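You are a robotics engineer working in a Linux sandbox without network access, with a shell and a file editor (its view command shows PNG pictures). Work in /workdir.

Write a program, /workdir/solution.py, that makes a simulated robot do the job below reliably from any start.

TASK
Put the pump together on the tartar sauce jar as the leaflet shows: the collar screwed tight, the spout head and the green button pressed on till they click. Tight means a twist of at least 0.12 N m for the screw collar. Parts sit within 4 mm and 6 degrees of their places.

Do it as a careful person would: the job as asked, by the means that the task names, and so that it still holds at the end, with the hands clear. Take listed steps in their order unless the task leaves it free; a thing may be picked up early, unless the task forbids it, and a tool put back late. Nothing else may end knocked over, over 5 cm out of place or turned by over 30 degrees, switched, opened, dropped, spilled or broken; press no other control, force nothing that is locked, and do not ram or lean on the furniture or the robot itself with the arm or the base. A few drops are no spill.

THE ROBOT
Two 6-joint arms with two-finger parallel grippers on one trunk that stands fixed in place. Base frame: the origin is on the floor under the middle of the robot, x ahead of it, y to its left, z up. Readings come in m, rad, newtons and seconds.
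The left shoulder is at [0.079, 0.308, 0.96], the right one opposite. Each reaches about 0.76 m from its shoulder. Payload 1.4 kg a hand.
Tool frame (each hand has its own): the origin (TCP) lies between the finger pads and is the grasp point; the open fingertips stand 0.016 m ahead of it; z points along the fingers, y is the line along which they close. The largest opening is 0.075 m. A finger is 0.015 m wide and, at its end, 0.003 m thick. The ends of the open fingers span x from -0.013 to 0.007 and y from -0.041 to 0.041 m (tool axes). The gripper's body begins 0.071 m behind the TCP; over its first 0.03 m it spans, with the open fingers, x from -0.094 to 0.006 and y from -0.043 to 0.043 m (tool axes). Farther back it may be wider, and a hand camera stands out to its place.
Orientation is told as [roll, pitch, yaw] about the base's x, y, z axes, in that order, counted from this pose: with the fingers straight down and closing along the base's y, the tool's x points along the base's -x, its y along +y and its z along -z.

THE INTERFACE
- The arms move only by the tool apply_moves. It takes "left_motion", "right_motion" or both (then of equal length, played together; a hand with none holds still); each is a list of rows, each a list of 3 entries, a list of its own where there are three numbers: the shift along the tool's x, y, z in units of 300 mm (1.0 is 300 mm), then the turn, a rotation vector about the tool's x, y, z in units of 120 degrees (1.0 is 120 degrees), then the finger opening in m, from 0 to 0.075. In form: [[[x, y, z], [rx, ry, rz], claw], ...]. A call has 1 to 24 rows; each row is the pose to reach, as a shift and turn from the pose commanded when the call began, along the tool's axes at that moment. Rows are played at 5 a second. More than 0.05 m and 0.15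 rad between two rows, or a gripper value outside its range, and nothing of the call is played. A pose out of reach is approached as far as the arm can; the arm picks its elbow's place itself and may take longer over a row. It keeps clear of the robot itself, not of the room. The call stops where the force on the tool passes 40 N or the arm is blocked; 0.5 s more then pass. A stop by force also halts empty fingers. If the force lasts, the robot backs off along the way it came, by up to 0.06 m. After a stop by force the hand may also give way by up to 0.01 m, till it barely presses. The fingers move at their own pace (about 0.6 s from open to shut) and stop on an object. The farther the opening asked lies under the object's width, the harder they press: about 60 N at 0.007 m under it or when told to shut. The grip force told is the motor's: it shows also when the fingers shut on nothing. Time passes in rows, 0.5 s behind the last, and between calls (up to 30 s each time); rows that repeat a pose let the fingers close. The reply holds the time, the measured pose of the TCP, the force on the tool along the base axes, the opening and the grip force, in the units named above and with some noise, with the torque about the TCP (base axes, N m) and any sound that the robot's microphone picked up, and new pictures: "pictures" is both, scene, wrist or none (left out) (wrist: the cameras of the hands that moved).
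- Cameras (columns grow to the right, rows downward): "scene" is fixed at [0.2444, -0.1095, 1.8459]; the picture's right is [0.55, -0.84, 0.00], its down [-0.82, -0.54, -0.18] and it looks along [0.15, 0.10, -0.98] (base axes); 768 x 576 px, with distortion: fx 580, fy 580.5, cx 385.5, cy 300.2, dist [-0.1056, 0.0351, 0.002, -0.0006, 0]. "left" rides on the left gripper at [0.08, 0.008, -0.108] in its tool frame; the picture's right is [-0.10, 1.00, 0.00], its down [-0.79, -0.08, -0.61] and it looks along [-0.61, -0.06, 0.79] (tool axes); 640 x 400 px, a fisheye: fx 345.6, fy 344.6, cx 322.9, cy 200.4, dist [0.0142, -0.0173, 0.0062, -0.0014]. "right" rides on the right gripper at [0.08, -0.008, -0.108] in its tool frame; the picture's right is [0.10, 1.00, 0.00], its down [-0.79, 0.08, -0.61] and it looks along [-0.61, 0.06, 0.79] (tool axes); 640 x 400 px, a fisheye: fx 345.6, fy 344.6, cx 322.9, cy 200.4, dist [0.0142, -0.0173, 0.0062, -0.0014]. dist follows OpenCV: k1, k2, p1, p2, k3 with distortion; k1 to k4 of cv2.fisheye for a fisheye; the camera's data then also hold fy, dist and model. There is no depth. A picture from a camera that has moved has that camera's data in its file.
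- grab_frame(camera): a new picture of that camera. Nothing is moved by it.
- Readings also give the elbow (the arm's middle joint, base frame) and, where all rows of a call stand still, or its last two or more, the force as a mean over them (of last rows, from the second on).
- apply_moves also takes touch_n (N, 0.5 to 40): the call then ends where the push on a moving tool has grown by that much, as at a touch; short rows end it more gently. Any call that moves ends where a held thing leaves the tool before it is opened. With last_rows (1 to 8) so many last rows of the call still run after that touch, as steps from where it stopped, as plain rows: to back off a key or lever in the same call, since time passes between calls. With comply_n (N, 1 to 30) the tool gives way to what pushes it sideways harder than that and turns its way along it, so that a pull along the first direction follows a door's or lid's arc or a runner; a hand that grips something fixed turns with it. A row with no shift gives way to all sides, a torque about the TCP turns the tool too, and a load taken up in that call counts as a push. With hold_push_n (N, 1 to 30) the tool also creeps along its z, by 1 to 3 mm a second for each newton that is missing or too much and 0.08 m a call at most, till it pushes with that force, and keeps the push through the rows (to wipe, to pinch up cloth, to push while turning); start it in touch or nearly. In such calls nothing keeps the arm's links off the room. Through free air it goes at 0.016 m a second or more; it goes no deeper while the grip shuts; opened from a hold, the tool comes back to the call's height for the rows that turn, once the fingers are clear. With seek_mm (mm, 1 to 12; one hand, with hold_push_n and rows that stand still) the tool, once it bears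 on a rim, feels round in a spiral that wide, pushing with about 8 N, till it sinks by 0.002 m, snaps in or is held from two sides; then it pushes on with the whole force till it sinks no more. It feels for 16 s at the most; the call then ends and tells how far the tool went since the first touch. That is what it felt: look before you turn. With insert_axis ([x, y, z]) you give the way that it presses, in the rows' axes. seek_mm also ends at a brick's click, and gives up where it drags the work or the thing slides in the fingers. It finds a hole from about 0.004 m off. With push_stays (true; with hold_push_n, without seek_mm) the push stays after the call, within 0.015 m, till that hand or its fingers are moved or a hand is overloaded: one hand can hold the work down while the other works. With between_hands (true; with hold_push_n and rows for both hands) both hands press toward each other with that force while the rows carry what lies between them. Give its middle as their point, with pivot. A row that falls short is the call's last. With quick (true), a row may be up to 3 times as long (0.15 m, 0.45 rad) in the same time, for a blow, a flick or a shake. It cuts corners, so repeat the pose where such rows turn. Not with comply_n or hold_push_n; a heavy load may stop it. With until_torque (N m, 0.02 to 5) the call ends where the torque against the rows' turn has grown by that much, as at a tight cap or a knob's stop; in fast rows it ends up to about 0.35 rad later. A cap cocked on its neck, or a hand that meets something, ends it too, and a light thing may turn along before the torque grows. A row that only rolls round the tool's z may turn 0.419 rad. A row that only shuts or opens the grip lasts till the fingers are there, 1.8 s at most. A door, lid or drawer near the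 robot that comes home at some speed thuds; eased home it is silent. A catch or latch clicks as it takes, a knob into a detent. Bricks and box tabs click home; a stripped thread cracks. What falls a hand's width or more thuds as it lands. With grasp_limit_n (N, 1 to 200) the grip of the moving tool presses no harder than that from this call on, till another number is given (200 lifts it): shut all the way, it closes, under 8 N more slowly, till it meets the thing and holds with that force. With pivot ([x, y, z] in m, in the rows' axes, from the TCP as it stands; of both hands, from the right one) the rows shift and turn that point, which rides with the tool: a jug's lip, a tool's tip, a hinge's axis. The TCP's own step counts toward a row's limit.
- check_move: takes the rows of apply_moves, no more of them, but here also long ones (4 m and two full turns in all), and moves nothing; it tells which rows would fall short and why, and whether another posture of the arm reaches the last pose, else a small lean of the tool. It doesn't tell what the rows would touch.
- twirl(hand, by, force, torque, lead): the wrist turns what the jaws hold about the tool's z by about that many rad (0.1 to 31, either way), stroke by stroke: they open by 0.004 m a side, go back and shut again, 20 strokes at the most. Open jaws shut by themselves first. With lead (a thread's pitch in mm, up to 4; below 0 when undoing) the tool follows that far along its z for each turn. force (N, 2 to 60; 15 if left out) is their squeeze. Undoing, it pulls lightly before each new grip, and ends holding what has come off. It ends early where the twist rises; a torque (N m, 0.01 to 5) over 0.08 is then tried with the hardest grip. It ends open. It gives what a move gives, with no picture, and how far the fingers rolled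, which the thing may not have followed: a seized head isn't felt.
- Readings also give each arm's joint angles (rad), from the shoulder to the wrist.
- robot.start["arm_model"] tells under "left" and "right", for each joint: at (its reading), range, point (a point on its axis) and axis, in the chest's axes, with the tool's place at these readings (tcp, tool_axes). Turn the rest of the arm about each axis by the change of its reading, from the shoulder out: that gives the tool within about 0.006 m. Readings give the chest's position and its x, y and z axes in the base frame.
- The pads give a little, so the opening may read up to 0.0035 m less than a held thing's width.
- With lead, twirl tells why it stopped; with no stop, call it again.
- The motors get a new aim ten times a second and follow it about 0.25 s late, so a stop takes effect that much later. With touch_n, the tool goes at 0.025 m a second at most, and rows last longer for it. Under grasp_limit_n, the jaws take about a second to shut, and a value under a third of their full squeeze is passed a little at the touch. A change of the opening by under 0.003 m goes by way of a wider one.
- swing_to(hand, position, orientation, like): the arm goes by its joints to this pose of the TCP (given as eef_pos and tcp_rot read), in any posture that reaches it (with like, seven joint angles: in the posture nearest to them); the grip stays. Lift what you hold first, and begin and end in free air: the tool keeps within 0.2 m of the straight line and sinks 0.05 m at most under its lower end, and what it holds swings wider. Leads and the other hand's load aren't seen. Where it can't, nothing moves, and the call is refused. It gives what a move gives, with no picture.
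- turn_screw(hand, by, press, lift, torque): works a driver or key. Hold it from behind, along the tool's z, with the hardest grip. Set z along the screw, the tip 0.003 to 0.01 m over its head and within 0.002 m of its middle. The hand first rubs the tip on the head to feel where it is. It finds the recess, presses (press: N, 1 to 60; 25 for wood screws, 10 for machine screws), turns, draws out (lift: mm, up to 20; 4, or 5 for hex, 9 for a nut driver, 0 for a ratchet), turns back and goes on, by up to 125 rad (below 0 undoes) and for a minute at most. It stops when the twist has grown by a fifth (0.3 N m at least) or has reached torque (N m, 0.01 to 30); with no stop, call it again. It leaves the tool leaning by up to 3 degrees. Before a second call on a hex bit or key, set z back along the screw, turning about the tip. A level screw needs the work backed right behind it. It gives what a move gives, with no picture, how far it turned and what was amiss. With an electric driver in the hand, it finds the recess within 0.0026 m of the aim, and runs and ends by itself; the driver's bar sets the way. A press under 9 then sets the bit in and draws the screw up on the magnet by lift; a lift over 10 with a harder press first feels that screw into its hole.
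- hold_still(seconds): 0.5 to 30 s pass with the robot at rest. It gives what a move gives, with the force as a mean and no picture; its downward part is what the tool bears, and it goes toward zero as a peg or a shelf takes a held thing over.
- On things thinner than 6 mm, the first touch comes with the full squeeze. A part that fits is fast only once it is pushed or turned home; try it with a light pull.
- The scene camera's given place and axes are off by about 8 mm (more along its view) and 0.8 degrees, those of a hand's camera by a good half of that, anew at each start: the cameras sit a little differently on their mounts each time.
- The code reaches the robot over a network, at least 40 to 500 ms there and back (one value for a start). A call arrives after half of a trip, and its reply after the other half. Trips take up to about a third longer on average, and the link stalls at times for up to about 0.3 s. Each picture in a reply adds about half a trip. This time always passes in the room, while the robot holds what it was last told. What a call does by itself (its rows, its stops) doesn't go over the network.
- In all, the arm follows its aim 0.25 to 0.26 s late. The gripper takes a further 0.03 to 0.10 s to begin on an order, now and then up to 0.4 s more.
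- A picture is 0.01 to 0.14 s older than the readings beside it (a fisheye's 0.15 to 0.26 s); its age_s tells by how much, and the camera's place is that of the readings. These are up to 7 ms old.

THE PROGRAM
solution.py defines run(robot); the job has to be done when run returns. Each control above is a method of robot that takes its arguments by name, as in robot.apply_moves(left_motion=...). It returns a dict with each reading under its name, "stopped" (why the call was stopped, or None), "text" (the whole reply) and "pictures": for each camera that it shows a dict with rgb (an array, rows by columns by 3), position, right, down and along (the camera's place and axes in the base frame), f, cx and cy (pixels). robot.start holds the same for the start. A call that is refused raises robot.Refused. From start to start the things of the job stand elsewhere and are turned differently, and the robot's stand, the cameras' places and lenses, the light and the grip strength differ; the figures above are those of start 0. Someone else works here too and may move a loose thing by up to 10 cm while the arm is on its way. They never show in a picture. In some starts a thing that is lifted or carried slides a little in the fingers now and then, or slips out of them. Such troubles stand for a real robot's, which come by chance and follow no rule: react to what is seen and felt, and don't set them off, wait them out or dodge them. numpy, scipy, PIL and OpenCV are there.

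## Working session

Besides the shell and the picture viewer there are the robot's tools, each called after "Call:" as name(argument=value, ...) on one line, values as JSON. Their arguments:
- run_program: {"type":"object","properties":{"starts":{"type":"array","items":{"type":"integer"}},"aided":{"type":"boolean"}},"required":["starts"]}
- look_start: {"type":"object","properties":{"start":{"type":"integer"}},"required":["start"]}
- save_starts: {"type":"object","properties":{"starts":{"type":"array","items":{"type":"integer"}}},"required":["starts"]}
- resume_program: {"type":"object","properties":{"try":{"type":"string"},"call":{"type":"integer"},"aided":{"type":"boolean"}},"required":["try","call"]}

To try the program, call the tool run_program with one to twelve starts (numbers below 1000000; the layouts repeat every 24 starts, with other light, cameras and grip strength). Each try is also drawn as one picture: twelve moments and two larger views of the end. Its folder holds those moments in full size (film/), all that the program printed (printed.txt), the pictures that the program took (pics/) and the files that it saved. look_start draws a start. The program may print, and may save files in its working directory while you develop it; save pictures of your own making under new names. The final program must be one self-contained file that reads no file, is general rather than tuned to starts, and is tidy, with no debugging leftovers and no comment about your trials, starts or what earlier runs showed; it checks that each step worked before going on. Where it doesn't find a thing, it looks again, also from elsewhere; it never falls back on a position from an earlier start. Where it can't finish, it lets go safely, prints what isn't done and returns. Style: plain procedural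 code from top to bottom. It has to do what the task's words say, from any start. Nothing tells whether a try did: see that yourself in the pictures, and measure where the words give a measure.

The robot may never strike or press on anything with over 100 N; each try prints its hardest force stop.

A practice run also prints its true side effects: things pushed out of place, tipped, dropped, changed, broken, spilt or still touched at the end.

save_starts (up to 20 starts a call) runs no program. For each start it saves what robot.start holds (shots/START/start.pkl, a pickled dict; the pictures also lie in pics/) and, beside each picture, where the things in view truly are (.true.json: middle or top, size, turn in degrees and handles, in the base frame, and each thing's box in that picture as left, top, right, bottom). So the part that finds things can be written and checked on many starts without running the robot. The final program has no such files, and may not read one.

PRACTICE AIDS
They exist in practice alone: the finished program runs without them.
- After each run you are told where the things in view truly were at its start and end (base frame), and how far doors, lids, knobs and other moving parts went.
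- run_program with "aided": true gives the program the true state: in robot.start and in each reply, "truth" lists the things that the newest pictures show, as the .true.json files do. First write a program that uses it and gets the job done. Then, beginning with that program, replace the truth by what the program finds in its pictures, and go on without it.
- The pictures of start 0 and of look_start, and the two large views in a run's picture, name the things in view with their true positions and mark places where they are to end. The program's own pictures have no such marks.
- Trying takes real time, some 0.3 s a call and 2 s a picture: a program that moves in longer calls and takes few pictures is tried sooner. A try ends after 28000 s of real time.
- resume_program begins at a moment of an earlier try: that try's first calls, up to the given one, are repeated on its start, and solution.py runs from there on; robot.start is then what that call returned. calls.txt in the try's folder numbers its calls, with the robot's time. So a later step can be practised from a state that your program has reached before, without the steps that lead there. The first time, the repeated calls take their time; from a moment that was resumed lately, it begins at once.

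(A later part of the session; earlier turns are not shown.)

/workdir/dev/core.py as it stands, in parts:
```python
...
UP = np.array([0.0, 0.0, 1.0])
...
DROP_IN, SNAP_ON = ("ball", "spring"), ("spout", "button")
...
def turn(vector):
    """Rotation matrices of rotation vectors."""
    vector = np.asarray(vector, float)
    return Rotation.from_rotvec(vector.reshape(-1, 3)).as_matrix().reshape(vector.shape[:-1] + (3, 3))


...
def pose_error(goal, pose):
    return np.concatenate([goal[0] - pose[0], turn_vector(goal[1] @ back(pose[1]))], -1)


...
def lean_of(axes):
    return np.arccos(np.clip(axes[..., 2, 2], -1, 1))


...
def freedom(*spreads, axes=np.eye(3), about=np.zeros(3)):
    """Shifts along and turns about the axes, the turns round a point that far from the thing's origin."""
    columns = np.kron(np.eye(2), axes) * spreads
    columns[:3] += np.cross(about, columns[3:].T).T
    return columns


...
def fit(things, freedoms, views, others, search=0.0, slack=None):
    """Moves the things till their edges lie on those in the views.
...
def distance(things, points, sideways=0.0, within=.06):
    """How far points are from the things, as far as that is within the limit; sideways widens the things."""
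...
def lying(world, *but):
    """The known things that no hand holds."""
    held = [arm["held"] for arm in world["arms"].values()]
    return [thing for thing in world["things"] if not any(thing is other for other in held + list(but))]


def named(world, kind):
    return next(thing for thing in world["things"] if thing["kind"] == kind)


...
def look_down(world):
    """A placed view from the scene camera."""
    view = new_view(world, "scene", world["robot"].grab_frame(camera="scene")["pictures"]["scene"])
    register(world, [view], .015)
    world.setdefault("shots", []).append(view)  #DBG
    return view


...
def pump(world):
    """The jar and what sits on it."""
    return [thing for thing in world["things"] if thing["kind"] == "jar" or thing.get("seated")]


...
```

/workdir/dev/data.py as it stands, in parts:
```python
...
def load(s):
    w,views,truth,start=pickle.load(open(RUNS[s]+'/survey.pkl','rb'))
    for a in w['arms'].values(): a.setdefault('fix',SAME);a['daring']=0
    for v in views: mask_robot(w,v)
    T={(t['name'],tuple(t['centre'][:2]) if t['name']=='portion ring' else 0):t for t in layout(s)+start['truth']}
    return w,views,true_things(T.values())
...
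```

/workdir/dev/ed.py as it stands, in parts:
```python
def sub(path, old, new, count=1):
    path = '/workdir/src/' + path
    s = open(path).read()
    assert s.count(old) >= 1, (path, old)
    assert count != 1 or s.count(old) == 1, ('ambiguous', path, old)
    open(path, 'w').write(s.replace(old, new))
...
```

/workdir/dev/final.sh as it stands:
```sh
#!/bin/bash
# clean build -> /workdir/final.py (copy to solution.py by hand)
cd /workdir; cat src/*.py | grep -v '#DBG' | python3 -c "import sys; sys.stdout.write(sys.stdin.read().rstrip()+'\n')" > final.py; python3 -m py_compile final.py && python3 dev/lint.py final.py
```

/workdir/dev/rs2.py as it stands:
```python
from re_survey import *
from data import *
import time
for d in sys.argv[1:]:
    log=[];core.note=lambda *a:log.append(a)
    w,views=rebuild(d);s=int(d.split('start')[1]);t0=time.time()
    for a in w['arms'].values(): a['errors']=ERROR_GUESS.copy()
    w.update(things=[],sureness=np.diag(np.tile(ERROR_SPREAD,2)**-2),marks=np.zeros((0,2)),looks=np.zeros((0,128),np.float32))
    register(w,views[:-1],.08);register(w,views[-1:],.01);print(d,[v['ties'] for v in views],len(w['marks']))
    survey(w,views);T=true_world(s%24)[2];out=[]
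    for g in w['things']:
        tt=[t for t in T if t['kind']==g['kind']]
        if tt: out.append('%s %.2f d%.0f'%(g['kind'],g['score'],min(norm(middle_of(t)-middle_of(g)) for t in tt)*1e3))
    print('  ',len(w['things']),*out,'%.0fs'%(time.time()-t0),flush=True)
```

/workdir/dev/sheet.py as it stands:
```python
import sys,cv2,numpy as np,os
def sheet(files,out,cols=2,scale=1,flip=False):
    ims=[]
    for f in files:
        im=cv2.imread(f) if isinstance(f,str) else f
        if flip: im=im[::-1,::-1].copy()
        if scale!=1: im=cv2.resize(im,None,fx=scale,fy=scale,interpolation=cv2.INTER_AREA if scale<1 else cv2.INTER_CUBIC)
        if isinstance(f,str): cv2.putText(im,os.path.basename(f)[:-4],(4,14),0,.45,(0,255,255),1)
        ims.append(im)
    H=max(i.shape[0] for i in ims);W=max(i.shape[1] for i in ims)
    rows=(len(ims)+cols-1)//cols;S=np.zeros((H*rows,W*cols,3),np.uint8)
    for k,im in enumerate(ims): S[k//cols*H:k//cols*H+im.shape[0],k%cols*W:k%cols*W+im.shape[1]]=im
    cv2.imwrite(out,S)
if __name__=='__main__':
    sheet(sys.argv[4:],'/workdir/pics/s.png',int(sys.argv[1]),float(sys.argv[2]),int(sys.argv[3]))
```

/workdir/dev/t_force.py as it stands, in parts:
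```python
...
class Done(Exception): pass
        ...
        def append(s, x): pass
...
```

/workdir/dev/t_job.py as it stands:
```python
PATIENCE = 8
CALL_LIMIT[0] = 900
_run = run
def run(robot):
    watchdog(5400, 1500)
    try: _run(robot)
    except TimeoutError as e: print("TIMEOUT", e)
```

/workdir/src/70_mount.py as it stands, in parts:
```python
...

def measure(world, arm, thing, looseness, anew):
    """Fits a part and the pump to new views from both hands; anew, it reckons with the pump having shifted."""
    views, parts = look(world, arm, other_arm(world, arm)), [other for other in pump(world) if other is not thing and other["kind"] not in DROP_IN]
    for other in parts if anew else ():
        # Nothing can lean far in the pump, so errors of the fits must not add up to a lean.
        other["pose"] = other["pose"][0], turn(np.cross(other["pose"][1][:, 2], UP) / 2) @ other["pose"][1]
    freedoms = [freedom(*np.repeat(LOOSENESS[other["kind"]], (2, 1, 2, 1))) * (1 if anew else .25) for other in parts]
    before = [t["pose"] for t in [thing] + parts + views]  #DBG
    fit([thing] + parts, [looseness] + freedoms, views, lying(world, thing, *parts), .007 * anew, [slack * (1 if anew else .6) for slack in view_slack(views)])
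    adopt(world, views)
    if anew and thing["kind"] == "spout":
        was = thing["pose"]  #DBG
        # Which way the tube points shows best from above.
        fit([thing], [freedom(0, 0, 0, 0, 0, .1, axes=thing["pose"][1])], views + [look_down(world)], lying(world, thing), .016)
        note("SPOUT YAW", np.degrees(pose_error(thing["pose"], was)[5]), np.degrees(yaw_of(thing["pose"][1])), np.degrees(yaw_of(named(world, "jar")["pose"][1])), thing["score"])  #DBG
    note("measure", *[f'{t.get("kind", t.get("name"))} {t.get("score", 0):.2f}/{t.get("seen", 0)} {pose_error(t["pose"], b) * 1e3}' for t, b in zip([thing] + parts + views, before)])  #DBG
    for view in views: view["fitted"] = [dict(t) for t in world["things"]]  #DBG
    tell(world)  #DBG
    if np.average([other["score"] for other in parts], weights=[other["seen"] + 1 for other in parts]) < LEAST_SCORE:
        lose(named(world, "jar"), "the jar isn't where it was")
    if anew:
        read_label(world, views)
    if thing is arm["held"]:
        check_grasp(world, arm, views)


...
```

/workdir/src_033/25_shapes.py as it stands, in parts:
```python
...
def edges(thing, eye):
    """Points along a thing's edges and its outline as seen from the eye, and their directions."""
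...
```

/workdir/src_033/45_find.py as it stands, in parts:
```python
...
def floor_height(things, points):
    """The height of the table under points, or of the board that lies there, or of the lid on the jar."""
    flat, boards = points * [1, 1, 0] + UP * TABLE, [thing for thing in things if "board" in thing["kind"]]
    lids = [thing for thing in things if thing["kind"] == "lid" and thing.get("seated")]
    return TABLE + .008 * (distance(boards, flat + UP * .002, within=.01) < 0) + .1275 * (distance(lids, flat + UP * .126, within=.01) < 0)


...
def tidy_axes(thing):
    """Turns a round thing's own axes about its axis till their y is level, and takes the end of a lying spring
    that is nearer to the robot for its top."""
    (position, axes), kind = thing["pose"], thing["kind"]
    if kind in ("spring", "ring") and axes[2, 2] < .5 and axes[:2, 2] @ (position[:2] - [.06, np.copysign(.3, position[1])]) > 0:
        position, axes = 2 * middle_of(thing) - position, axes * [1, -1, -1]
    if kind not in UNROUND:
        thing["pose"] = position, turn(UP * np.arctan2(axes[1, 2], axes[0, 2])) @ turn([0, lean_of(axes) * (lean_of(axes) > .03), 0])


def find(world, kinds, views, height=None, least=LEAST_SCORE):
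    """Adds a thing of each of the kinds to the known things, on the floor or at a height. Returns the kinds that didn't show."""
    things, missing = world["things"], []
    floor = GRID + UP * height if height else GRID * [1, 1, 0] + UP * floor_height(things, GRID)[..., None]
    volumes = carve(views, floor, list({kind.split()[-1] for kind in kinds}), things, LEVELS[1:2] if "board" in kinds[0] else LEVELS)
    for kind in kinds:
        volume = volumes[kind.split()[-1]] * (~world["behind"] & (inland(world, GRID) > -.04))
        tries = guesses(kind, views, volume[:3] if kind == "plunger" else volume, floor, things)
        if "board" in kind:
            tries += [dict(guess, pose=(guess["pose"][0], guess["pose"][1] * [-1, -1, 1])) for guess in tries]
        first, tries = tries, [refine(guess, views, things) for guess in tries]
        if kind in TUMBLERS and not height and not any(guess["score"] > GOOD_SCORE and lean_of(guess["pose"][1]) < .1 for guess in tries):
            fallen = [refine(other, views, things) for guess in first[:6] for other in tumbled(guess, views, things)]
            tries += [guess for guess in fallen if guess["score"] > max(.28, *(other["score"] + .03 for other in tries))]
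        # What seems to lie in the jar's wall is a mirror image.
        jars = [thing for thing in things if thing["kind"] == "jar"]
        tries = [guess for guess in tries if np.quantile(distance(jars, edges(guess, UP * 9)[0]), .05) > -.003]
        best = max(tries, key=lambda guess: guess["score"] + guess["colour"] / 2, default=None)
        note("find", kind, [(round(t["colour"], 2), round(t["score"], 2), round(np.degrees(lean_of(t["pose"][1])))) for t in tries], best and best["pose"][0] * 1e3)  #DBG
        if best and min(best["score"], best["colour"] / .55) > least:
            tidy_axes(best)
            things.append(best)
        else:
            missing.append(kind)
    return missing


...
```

```bash
cd /workdir/dev; sed -i 's/    out=\[\]/    out=[]\n    if len(views)<3: continue/' sy.py; timeout 300 python3 sy.py | tail -n +9
```

```text
217 1   0.0   0.0   0.0   0.0   0.0   0.0 [-0.86 -1.34] [ 0.12 -0.11] -1.5 true -1
218 0   0.0  -0.3   0.1  -0.3  -0.1  -0.3 [-0.84  0.8 ] [-0.63  0.75] -0.0  
218 1  -0.0  -0.1   0.0  -0.1  -0.0  -0.1 [-0.89  0.71] [-0.69  0.65] 0.2 true 1
219 0   0.0   0.0  -0.0  -0.0   0.0   0.0 [-1.12  1.8 ] [-0.26  0.08] 2.0  
219 1   0.0   0.0  -0.1  -0.0   0.1   0.1 [-0.61  2.03] [-0.24  0.13] -1.1 true 0
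220 0  -0.0  -0.0   0.0   0.0  -0.1  -0.1 [-0.79 -0.25] [0.45 0.04] 4.5  
220 1   0.0  -0.1  -0.1  -0.2   0.1  -0.0 [-0.52  0.36] [-0.15  0.19] 1.2 true 1
221 0  -3.3  -0.1  -3.3   0.1  -3.4  -0.1 [-4.24 -1.09] [-0.21  0.61] -1.1  
221 1   0.0  -0.0  -0.0  -0.0   0.0  -0.0 [-2.69 -1.32] [-0.97  0.59] 4.2 true 5
222 0  -0.0   0.0 -10.9 -10.9  -0.0  -0.0 [-2.2  -3.63] [-0.08 -0.15] -0.4  
222 1  -0.0  -0.0   0.0   0.0  -0.0  -0.0 [-1.98 -3.52] [-0.29 -0.92] 0.8 true 1
223 0  -0.0  -0.0   0.0   0.0  -0.0  -0.0 [-0.58  0.13] [-0.32 -0.95] 1.3  
223 1   3.3   0.8   3.1   0.7   3.4   0.9 [-0.71 -0.78] [-2.19  0.18] 0.2 true 1
```

```bash
cd /workdir/dev; cat > sy.py <<'E'
import pickle,copy,sys
from data import *
D=pickle.load(open('/tmp/spouts.pkl','rb'))
UNDO={(221,0):3.26,(203,0):2.63,(223,1):-3.42}
TRUE={200:0,202:-1,203:3,217:-1,218:1,219:0,220:1,221:5,222:1,223:1}
for s,(w,sets) in sorted(D.items()):
  for n,views in enumerate(sets):
    out=[]
    if len(views)<3: continue
    for off in (0,-4,4,-9,9):
        things=[dict(t) for t in views[0]['fitted']]
        sp=[t for t in things if t['kind']=='spout'][0];jar=[t for t in things if t['kind']=='jar'][0]
        sp['pose']=sp['pose'][0],turn(UP*np.radians(UNDO.get((s,n),0)))@sp['pose'][1]
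        was=sp['pose']
        sp['pose']=sp['pose'][0],turn(UP*np.radians(off))@sp['pose'][1]
        vs=[dict(v) for v in views]
        parts=[t for t in things if (t['kind']=='jar' or t.get('seated')) and t is not sp and t['kind'] not in DROP_IN]
        rest=[t for t in things if t is not sp and not any(t is p for p in parts)]
        yaw=freedom(0,0,0,0,0,.1,axes=sp['pose'][1]);none=np.zeros((6,0))
        anchors=[dict(t) for t in parts]
        fit(anchors,[none]*len(anchors),vs[2:],rest+[sp],.008,[freedom(.003,.003,0,0,0,0)])
        for search in (0,.016):
            g=dict(sp)
            fit([g],[yaw],vs,rest+parts,search)
            out.append(f"{np.degrees(pose_error(g['pose'],was)[5]):5.1f}/{g['score']:.2f}")
        out.append('|')
    print(s,n,*out,flush=True)
E
timeout 400 python3 sy.py
```

```text
200 0   0.1/0.29   0.1/0.29 |   0.1/0.29   0.1/0.29 |   0.0/0.29   0.1/0.29 |  -9.5/0.19   0.1/0.28 |   9.1/0.16   0.0/0.29 |
200 1   0.1/0.36   0.1/0.36 |  -0.8/0.29   0.1/0.36 |   0.1/0.36   0.1/0.36 |  -7.5/0.23   0.1/0.36 |   9.3/0.22   0.1/0.36 |
201 0  -0.0/0.39  -0.0/0.39 |  -0.9/0.31  -0.1/0.38 |   3.1/0.29   0.0/0.38 |  -8.2/0.23  -5.6/0.27 |   8.7/0.26   0.1/0.37 |
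201 1   0.0/0.32   0.0/0.32 |  -1.2/0.24   0.0/0.32 |   1.5/0.25   0.0/0.32 |  -7.1/0.19   0.0/0.32 |   9.1/0.19  -0.0/0.33 |
202 0   0.0/0.26  -0.0/0.27 |  -3.3/0.20   0.0/0.27 |   4.3/0.20  -0.0/0.26 |  -9.0/0.19  -0.0/0.27 |   9.5/0.18  11.9/0.17 |
202 1  -0.0/0.30   0.0/0.30 |  -0.1/0.30  -0.0/0.30 |   0.0/0.30   0.0/0.30 |  -8.3/0.23  -0.1/0.30 |   2.1/0.25   0.1/0.30 |
203 0  -0.0/0.31  -2.8/0.31 |  -2.7/0.31  -2.7/0.31 |   4.9/0.28  -0.0/0.31 |  -5.3/0.27  -2.6/0.31 |  10.1/0.26  10.2/0.27 |
203 1   0.0/0.40   0.0/0.40 |   0.0/0.40   0.0/0.40 |  -0.0/0.40  -0.0/0.40 |  -8.1/0.25   0.0/0.40 |   8.8/0.27  -0.0/0.40 |
217 1   0.0/0.32   0.0/0.33 |  -6.3/0.26   0.0/0.33 |   0.0/0.32   0.0/0.32 |  -7.3/0.27   0.0/0.33 |   8.7/0.23   0.0/0.32 |
218 0  -0.2/0.36  -0.2/0.36 |  -0.2/0.36  -0.2/0.36 |  -0.2/0.36  -0.3/0.37 |  -8.0/0.23  -0.1/0.35 |  10.1/0.25  -0.3/0.37 |
218 1  -0.1/0.37  -0.1/0.37 |  -0.1/0.37  -0.1/0.37 |  -0.1/0.37  -0.1/0.37 |  -8.4/0.21  -0.1/0.38 |   9.6/0.20  -0.1/0.37 |
219 0   0.0/0.35   0.0/0.35 |  -0.0/0.35   0.0/0.36 |   0.0/0.35   0.0/0.36 |  -9.5/0.23  -0.0/0.36 |   9.0/0.25   0.0/0.36 |
219 1   0.0/0.34   0.0/0.34 |  -0.0/0.34  -0.0/0.34 |   0.1/0.34   0.1/0.34 |  -0.1/0.33  -0.1/0.34 |   7.9/0.29   0.2/0.34 |
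220 0  -0.0/0.32  -0.0/0.32 |   0.1/0.32   0.0/0.32 |  -0.0/0.32  -0.0/0.32 | -10.1/0.17   0.1/0.32 |   8.9/0.21  -0.1/0.32 |
220 1  -0.1/0.39  -0.0/0.39 |  -0.1/0.39  -0.1/0.39 |  -0.0/0.40  -0.0/0.39 |  -9.1/0.26  -0.2/0.39 |   8.7/0.28   0.1/0.39 |
221 0   0.0/0.33   0.0/0.33 |   0.0/0.33   0.1/0.33 |  -0.0/0.32  -0.0/0.32 |  -7.7/0.24   0.2/0.32 |   8.2/0.23  -0.0/0.32 |
221 1  -0.1/0.38  -0.0/0.38 |  -0.1/0.37  -0.1/0.37 |  -0.0/0.38  -0.0/0.38 | -10.5/0.25  -0.1/0.37 |   8.2/0.23  -0.0/0.38 |
222 0   0.0/0.30  -0.0/0.30 |  -2.7/0.24 -11.0/0.24 |   4.1/0.24  -0.0/0.30 |  -9.5/0.24 -10.6/0.23 |  11.0/0.20  14.8/0.20 |
222 1  -0.0/0.32  -0.0/0.32 |  -5.2/0.28   0.0/0.32 |   3.7/0.26  -0.0/0.32 |  -9.6/0.26   0.0/0.32 |   7.7/0.23  -0.0/0.32 |
223 0  -0.0/0.31  -0.0/0.31 |  -2.1/0.24   0.0/0.31 |  -0.1/0.31  -0.0/0.31 |  -9.3/0.23   0.0/0.30 |   9.7/0.24  -0.1/0.31 |
223 1   3.0/0.30   3.1/0.31 |  -0.1/0.29   3.0/0.30 |   3.2/0.31   3.2/0.31 |  -5.8/0.23   2.9/0.30 |   3.3/0.31   3.3/0.31 |
```

```bash
cd /workdir; grep -n "def lying" -A4 src/*.py; cat > /tmp/e.py <<'E'
import sys; sys.path.insert(0,'/workdir/dev')
from ed import *
sub('70_mount.py','''        # Which way the tube points shows best from above.
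        fit([thing], [freedom(0, 0, 0, 0, 0, .1, axes=thing["pose"][1])], views + [look_down(world)], lying(world, thing), .016)
''','''        measure_yaw(world, thing, parts, views)
''')
sub('70_mount.py','''def measure(world, arm''','''def measure_yaw(world, spout, parts, views):
    """Fits which way the spout's tube points, which shows best from above; the pump's other parts place that view."""
    above, fixed, near, far = look_down(world), np.zeros((6, 0)), dict(spout), dict(spout)
    sideways, yaw = freedom(.001, .001, 0, 0, 0, 0), freedom(0, 0, 0, 0, 0, .1, axes=spout["pose"][1])
    fit([dict(other) for other in parts], [fixed] * len(parts), [above], lying(world, spout, *parts) + [spout], .008, [3 * sideways])
    for guess, reach in ((near, 0), (far, .016)):
        fit([guess], [yaw], views + [dict(above)], lying(world, spout), reach, [fixed] * len(views) + [sideways])
    spout.update(far if far["score"] > near["score"] + .02 else near)


def measure(world, arm''')
E
python3 /tmp/e.py; sed -n 1,60p src/25_shapes.py; cat src/50_plan.py | sed -n 1,110p
```

```text
src/40_move.py:67:def lying(world, *but):
src/40_move.py-68-    """The known things that no hand holds."""
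src/40_move.py-69-    held = [arm["held"] for arm in world["arms"].values()]
src/40_move.py-70-    return [thing for thing in world["things"] if not any(thing is other for other in held + list(but))]
src/40_move.py-71-
# ---------------------------------------------------------------- shapes

def solid(low, high, radius, bore=0, half=(0, 0), at=(0, 0, 0), lean=0.0, ball=False):
    """A prism along z, sizes in mm: a rectangle of the half sizes with a rim of the radius round it.

    It is kept as the planes that bound it, and as points and directions along its edges.
    """
    low, high, radius, bore, half = low / 1000, high / 1000, radius / 1000, bore / 1000, np.array([*half, 0]) / 1000
    pose = np.array(at) / 1000, turn([0, lean, 0])
    normals = np.vstack([heading(np.arange(16) * np.pi / 8), UP, -UP])
    bounds = np.r_[np.abs(normals[:16]) @ half + radius, high, -low]
    if ball:
        normals[:16] = unit(normals[:16] + UP * np.tile([.5, -.5], 8)[:, None])
        bounds = radius * (.88 + normals[:, 2])
    rings = [] if ball else [(low, radius, half), (high, radius, half)] + ([(high, bore, half)] if bore else [])
    points, along = [np.zeros((0, 3))], [np.zeros((0, 3))]
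    for height, size, core in rings:
        outward = heading((np.arange(181) + .5) * np.pi / 90)
        ring = np.sign(outward) * core + outward * size + UP * height
        length = np.r_[0, np.cumsum(norm(np.diff(ring, axis=0)))]
        count = int(np.clip(length[-1] / .005, 12, 48))
        marks = (np.arange(count) + .5) * length[-1] / count
        here, ahead = (np.stack([np.interp(marks + step, length, ring[:, k]) for k in range(3)], 1) for step in (-2e-4, 2e-4))
        points.append((here + ahead) / 2)
        along.append(unit(ahead - here))
    normals = normals @ pose[1].T
    return dict(low=low, high=high, radius=radius, half=half, pose=pose, ball=ball, planes=np.c_[normals, bounds + normals @ pose[0]],
                middle=pose[0] + pose[1] @ UP * (low + high) / 2, size=np.hypot(norm(half) + radius, (high - low) / 2),
                points=pose[0] + np.vstack(points) @ pose[1].T, along=np.vstack(along) @ pose[1].T)


def block(corners):
    """A convex solid through its corners."""
    planes = np.unique(np.round(ConvexHull(corners).equations, 6), axis=0) * [1, 1, 1, -1]
    return dict(planes=np.resize(planes, (18, 4)), middle=corners.mean(0), size=norm(corners - corners.mean(0)).max(), corners=corners)


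SHAPES = {
    "jar": [solid(0, 8, 5, half=(58, 58)), solid(8, 124, 5.5, bore=3, half=(46.3, 46.3))],
    "lid": [solid(7, 10, .5, half=(55, 55)), solid(10, 34.3, 21, bore=16.5), solid(0, 7, 1, half=(46.5, 46.5))],
    "barrel": [solid(5, 120, 15.5), solid(120, 123, 21), solid(123, 134, 15.7, bore=12.7)],
    "ball": [solid(0, 14, 7, ball=True)],
    "spring": [solid(.8, 69.6, 10.8)],
    "plunger": [solid(0, 19.6, 11.2), solid(19.6, 104.3, 5.7)],
    "collar": [solid(.5, 30.5, 26.4, bore=6.6), solid(.5, 20, 21.5)],
    "ring": [solid(.6, 10.6, 13, bore=6.5)],
    "spout": [solid(0, 29.5, 14.8), solid(29.5, 38.5, 4.8), solid(15, 79, 5.5, at=(0, 0, 22), lean=-1.6), solid(1, 15.5, 5.5, at=(-82.5, 0, 0))],
    "button": [solid(1, 12, 18.7)],
    "pump board": [solid(0, 8, 12, half=(123, 98)), solid(8, 30, 20.5, bore=16.5, at=(-75, 65, 0)), solid(8, 30, 6, at=(-75, -5, 0)), solid(8, 18, 6, at=(-75, -68, 0))],
    "spout board": [solid(0, 8, 12, half=(123, 98)), solid(8, 18, 15.5, at=(80, 65, 0)), solid(8, 19, 5.3, at=(-5, -55, 0))],
    "leaflet": [solid(0, 330, 1, half=(60, 200), at=(55, 0, -27), lean=.46)],
}
# A finger's outline in the tool's axes, with y counted outward from its pad.
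FINGER_OUTLINE = np.array([[-32.7, .9, -15], [-6.5, 0, 15.3], [5.2, 0, 16], [6.2, 2.4, 16], [6, 7.4, -11], [6.2, 20, -42]]) / 1000
FINGER_BLOCKS = [[block(np.array([[x, y * side, z] for z, rear, thick in levels for x in (rear, 6.3) for y in (0, thick)]) / 1000)
                  for levels in ([(16, -7, 2.5), (-11, -30, 7.5)], [(-11, -30, 7.5), (-45, -58, 22)], [(-45, -58, 22), (-70, -94, 25)])]
                 for side in (-1, 1)]
HAND_BLOCKS = [block(np.array([[x, y, z] for x in xs for y in (-width, width) for z in zs]) / 1000)
               for xs, width, zs in (((-94, 7), 46, (-66, -100)), ((-80, -8), 36, (-100, -200)))]

# ---------------------------------------------------------------- planning grips

PINCH = np.array([-.001, 0, .010])
YAWS, TILTS = np.meshgrid(np.arange(24) * np.pi / 12, np.radians([-80, -60, -45, -30, -15, 0, 8, 16, 23, 30, 36, 42, 55, 70, 90]), indexing="ij")
# For each part: how high up it the fingertips reach, its width there, and the turn after which it looks the same.
GRIPS = {"lid": (.014, .042, np.pi / 2), "barrel": (.1262, .042, 0), "ball": (.001, .014, 0), "spring": (.050, .022, 0), "plunger": (.080, .0114, 0),
         "collar": (.008, .053, 0), "ring": (.0012, .026, 0), "spout": (.011, .0296, 2 * np.pi), "button": (.0015, .0374, 0)}
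STEM = .0305
# For each part: what it goes on or into, the height of the mouth there, how high up the part it meets that,
# how high over the jar's foot it is let go, and how far off it may be sideways.
MOUNTS = {"lid": ("jar", .124, 0, .118, .001), "barrel": ("lid", .0343, .005, .0345, .001), "ball": ("barrel", .134, 0, .168, .002),
          "spring": ("barrel", .134, 0, .123, .0009), "plunger": ("barrel", .134, 0, .125, .0008), "collar": ("plunger", .1043, .022, .152, .0008),
          "ring": ("plunger", .1043, 0, .172, .0007), "spout": ("plunger", .1043, 0, .215, .0007), "button": ("spout", .0385, 0, .2455, .0007)}
AWKWARD = 6.0
JAR_REACH = .45


def by_stem(kind):
    """Which grips take the spout head by its stem: those across its tube, as it needs when it lies on its side."""
    return (np.abs(np.sin(YAWS)) > .9) & (TILTS > -1.1) & (kind == "spout")


def grips(kind):
    """The tool's poses in a part's own frame at which it may be gripped, by yaw and tilt.

    From the side the fingers reach less far round the plunger's rod, so that they can take it off the table.
    """
    axes = tool_axes(YAWS, TILTS)
    height = np.where(by_stem(kind), STEM, GRIPS[kind][0]) + .006 * np.cos(TILTS) + .007 * np.abs(np.sin(TILTS))
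    short = .0035 * np.sign(TILTS) * (np.abs(TILTS) > .75) * (kind == "plunger")
    return UP * height[..., None] - heading(YAWS) * short[..., None] - axes @ PINCH, axes


def grip_costs(kind):
    """What speaks against each grip on the part itself; the spout's tube has to lie between the fingers, or else under them."""
    crosswise = np.abs(np.sin(YAWS)) * (kind == "spout")
    return 2 * (TILTS - .15) ** 2 + np.select([by_stem(kind), crosswise < np.where(np.cos(YAWS) > 0, .55, .3)], [3, 2 * crosswise], np.inf)


def body_grips(thing):
    """The tool's poses in a lying part's own frame at which the fingers come down across its longest piece, and what speaks against each."""
    part = max(SHAPES[thing["kind"]], key=lambda part: part["high"] - part["low"])
    top = np.arctan2(*(thing["pose"][1] @ part["pose"][1])[2, 1::-1])
    way, roll, lean, share = (a.ravel() for a in np.meshgrid((-1, 1), (-.22, 0, .22), (-.25, 0, .25, .5, .75), (.3, .5, .7)))
    axes = tool_axes(top + roll + np.pi * (way > 0), way * np.pi / 2 + lean)
    pinch = np.outer(part["low"] + share * (part["high"] - part["low"]), UP) + heading(top) * .004 * (part["radius"] < .01)
    return compose(part["pose"], (pinch - axes @ PINCH, axes)), 30 * roll ** 2 + (lean - .15) ** 2 + np.abs(share - .5)


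def gripped_piece(kind, grip):
    """The solid of a part on which a grip closes, and the point between the pads in that solid's frame."""
    pieces = [(part, compose(invert(part["pose"]), compose(grip, (PINCH, np.eye(3))))[0]) for part in SHAPES[kind]]
    return min(pieces, key=lambda pair: norm(pair[1] - UP * np.clip(pair[1][2], pair[0]["low"], pair[0]["high"])))


def same_turns(kind):
    """The turns about its axis that leave a part looking the same, in steps of the grips' yaw."""
    return np.arange(0, 24, round(GRIPS[kind][2] * 12 / np.pi) or 1)


def lift_height(thing):
    """How far a hand is raised to be clear of the thing that it would grip."""
    return .055 if thing["kind"] in ("spring", "plunger", "lid", "collar", "spout") else .045


def pick_costs(world, thing, things):
    """The cost of each grip for taking the thing, for each arm; grips like those that have led to a setback cost more."""
    kind, poses, costs = thing["kind"], compose(thing["pose"], grips(thing["kind"])), []
    for name, arm in world["arms"].items():
        cost = grip_costs(kind) + 40 * poses[1][..., 2, 1] ** 2
        usable = (cost < AWKWARD) & (norm(thing["pose"][0][:2] - arm["points"][0][:2]) < .76)
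        cost[usable] += ease(arm, (poses[0][usable], poses[1][usable]), (0, .015, lift_height(thing)), min(GRIPS[kind][1] + .014, WIDE), things + [thing])
        for axes in [axes for who, what, axes in world["tried"] if (who, what) == (name, kind)]:
            cost += 1.5 * (norm(turn_vector(poses[1] @ axes.T)) < .45)
        costs.append(np.where(usable, cost, np.inf))
    return np.array(costs)


def body_costs(world, thing, things):
    """The cost of each of a lying part's body grips, for each arm."""
    holds, costs = body_grips(thing)
    return np.array([costs + ease(arm, compose(thing["pose"], holds), (0, .015, lift_height(thing)), GRIPS[thing["kind"]][1] + .014, things) for arm in world["arms"].values()])


def take_cost(world, thing, things):
    """The least that it costs to take the thing in any way."""
    cost = pick_costs(world, thing, things).min()
    return min(cost, body_costs(world, thing, things).min() + 2 * AWKWARD) if cost > 2 * AWKWARD and lean_of(thing["pose"][1]) > 1 else cost


def place_costs(arm, kind, place, rise, things):
    """The cost of each grip for setting a part in at the place, turned as suits it best; a hand that lies flat sees little of the pump."""
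    lift = .002 + .004 * arm["daring"]
    cost = ease(arm, compose(raised(place, lift), grips(kind)), (0, rise / 2 - lift, rise - lift), GRIPS[kind][1] + .008, things)
    cost += 2 * AWKWARD * (by_stem(kind) | (TILTS > .9) & (kind != "spring"))
    return np.min([np.roll(cost, -steps, 0) for steps in same_turns(kind)], 0)


def best_grip(world, kind, costs):
    """The least of the costs, which are given for each arm, with its arm and grip."""
    index, yaw, tilt = np.unravel_index(np.argmin(costs), np.shape(costs))
    note("grip", kind, np.min(costs, (1, 2)), np.degrees([YAWS[yaw, tilt], TILTS[yaw, tilt]]))  #DBG
    return np.min(costs), list(world["arms"].values())[index], tuple(part[yaw, tilt] for part in grips(kind))


def best_turn(world, arm, place, rise):
    """The place, turned as suits the arm best for setting down what it holds; None if no turn will do."""
    thing = arm["held"]
    axes = place[1] @ turn(np.multiply.outer(same_turns(thing["kind"]) * np.pi / 12, UP))
    poses = compose((np.broadcast_to(place[0], axes.shape[:-1]), axes), invert(thing["grasp"]))
```

```bash
cd /workdir; cat > /tmp/e.py <<'E'
import sys; sys.path.insert(0,'/workdir/dev')
from ed import *
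sub('45_find.py','''    """Turns a round thing's own axes about its axis till their y is level, and takes the end of a lying spring
    that is nearer to the robot for its top."""
    (position, axes), kind = thing["pose"], thing["kind"]
    if kind in ("spring", "ring") and axes[2, 2] < .5 and axes[:2, 2] @ (position[:2] - [.06, np.copysign(.3, position[1])]) > 0:
''','''    """Turns a round thing's own axes about its axis till their y is level. Where both its ends look alike, it takes
    the upper one for its top, or of a lying one the end that is nearer to the robot."""
    (position, axes), kind = thing["pose"], thing["kind"]
    points_away = axes[2, 2] < .5 and axes[:2, 2] @ (position[:2] - [.06, np.copysign(.3, position[1])]) > 0
    if kind in ("spring", "ring") and points_away or kind == "button" and axes[2, 2] < 0:
''')
sub('45_find.py','''        # What seems to lie in the jar's wall is a mirror image.
        jars = [thing for thing in things if thing["kind"] == "jar"]
        tries = [guess for guess in tries if np.quantile(distance(jars, edges(guess, UP * 9)[0]), .05) > -.003]
        best = max(tries, key=lambda guess: guess["score"] + guess["colour"] / 2, default=None)
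''','''        tries = [guess for guess in tries if height or may_rest(guess, things)]
        for guess in tries:
            tidy_axes(guess)
        best = max(tries, key=lambda guess: guess["score"] + guess["colour"] / 2 - .05 * (lean_of(guess["pose"][1]) > 2), default=None)
''')
sub('45_find.py','''            tidy_axes(best)
''','')
sub('45_find.py','''def find(world, kinds''','''def may_rest(guess, things):
    """Whether a thing can be where the guess has it: not in mid-air, nor in the jar's wall, where mirror images seem to lie."""
    points, jars = edges(guess, UP * 9)[0], [thing for thing in things if thing["kind"] == "jar"]
    return np.quantile(distance(jars, points), .05) > -.003 and (points[:, 2] - floor_height(things, points)).min() < .025


def find(world, kinds''')
E
python3 /tmp/e.py; grep -n "^def edges" -A28 src/25_shapes.py; dev/build.sh dev/t_job.py; cd dev; (timeout 280 python3 mock.py 3 | tail -5 &  timeout 280 python3 mock.py 9 | tail -5; wait)
```

```text
101:def edges(thing, eye):
102-    """Points along a thing's edges and its outline as seen from the eye, and their directions."""
103-    position, axes = thing["pose"]
104-    points, along = [], []
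105-    for part in SHAPES[thing["kind"]]:
106-        origin, turned = part["pose"]
107-        seen_from = ((eye - position) @ axes - origin) @ turned
108-        if part["ball"]:
109-            # A mirror ball shows the table in its lower part; what stands out is the line where the table's image ends.
110-            spokes = unit(unit(seen_from - part["middle"]) + unit(heading(np.arange(21) * np.pi / 10) - UP * .1) @ axes)
111-            points.append(part["middle"] + unit(spokes[1:] + spokes[:-1]) * part["radius"])
112-            along.append(unit(spokes[1:] - spokes[:-1]))
113-            continue
114-        points.append(part["points"])
115-        along.append(part["along"])
116-        heights = np.linspace(part["low"], part["high"], 2 * min(int((part["high"] - part["low"]) / .004), 14) + 1)[1::2]
117-        for side in (-1, 1):
118-            corner = np.zeros(3)
119-            for _ in range(2):
120-                x, y, _ = seen_from - corner
121-                outward = heading(np.arctan2(y, x) + side * np.arccos(part["radius"] / max(np.hypot(x, y), part["radius"])))
122-                corner = np.sign(outward) * part["half"]
123-            points.append(origin + (corner + outward * part["radius"] + heights[:, None] * UP) @ turned.T)
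124-            along.append(np.tile(turned[:, 2], (len(heights), 1)))
125-    return position + np.vstack(points) @ axes.T, np.vstack(along) @ axes.T
126-
127-
L 3 OK sim 669 calls 256 pics 81 cpu 11
    goal [([0.44, 0.05], 0.45, 0.51)] drags [('left', 0.6)] clear [('ring', 0.2), ('button', 0.3), ('spout', 1.1)]
     lid:l1.5 barrel:l0.5 ball:l0.7 spring:l1.0 plunger:r1.7 collar:r1.9 ring:r2.7 ring:l1.4 spout:r3.3 button:l0.8
L 9 OK sim 588 calls 231 pics 77 cpu 11
    goal [([0.45, -0.02], 0.48, 0.5)] drags [('right', 1.3)] clear [('collar', 0.8)]
     lid:l1.5 barrel:l0.9 ball:l1.0 spring:l1.3 plunger:r1.6 collar:r1.4 ring:r1.4 ring:l2.3 spout:r1.4 button:r1.0
```

```bash
cd /workdir/dev; (timeout 200 python3 rs2.py 034_start200 2>&1 | tail -16 & timeout 200 python3 rs2.py 034_start216 2>&1 | tail -16 > /tmp/o2; wait; cat /tmp/o2); cat > sy2.py <<'E'
import pickle
import core
from data import *
D=pickle.load(open('/tmp/spouts.pkl','rb'))
UNDO={(221,0):3.26,(203,0):2.63,(223,1):-3.42}
for s,n in [(221,0),(203,0),(223,1),(200,0),(200,1)]:
    w,sets=D[s];views=sets[n]
    w['things']=things=[dict(t) for t in views[0]['fitted']]
    sp=named(w,'spout');sp['pose']=was=sp['pose'][0],turn(UP*np.radians(UNDO.get((s,n),0)))@sp['pose'][1]
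    for a in w['arms'].values(): a['held']=None
    if not n: w['arms']['left']['held']=sp
    core.look_down=lambda world: dict(views[2])
    parts=[o for o in pump(w) if o is not sp and o['kind'] not in DROP_IN]
    measure_yaw(w,sp,parts,views[:2]);print(s,n,np.degrees(pose_error(sp['pose'],was)[5]),sp['score'])
E
timeout 100 python3 sy2.py; cd ..; dev/final.sh | grep -v shadows; cp final.py solution.py; cp -r src src_035; grep -n "note(\|tell(\|checkpoint\|DBG\|pickle\|open(" solution.py; wc solution.py
```

```text
034_start200 [330, 302, 480, 195, 346, 239, 117, 262, 396, 333, 510, 319, 358, 177, 215, 300, 348, 287, 289, 233, 104] 1919
   14 pump board 0.40 d2 spout board 0.42 d1 jar 0.41 d3 lid 0.46 d1 ring 0.63 d2 ring 0.55 d1 button 0.53 d1 spout 0.45 d2 spring 0.44 d1 barrel 0.47 d2 plunger 0.48 d1 collar 0.64 d2 ball 0.43 d2 24s
034_start216 [248, 472, 240, 395, 167, 364, 232, 217, 128, 565, 476, 286, 80, 150, 307, 357, 150, 496, 474, 224, 80] 1475
   14 pump board 0.43 d2 spout board 0.39 d2 jar 0.37 d2 lid 0.43 d2 ring 0.62 d2 ring 0.61 d2 button 0.64 d2 spout 0.42 d5 spring 0.48 d4 barrel 0.35 d2 plunger 0.46 d3 collar 0.64 d2 ball 0.39 d2 29s
221 0 -0.003603318300284346 0.32782762241178215
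203 0 -0.0503292553689226 0.3210575893967758
223 1 0.8180223056544702 0.3540087315451839
200 0 -0.14234458469338793 0.32652091326283644
200 1 -0.00209560332103875 0.3820709795304737
unused top: []
2425 lines; longest 189
  2424  17041 133703 solution.py
```

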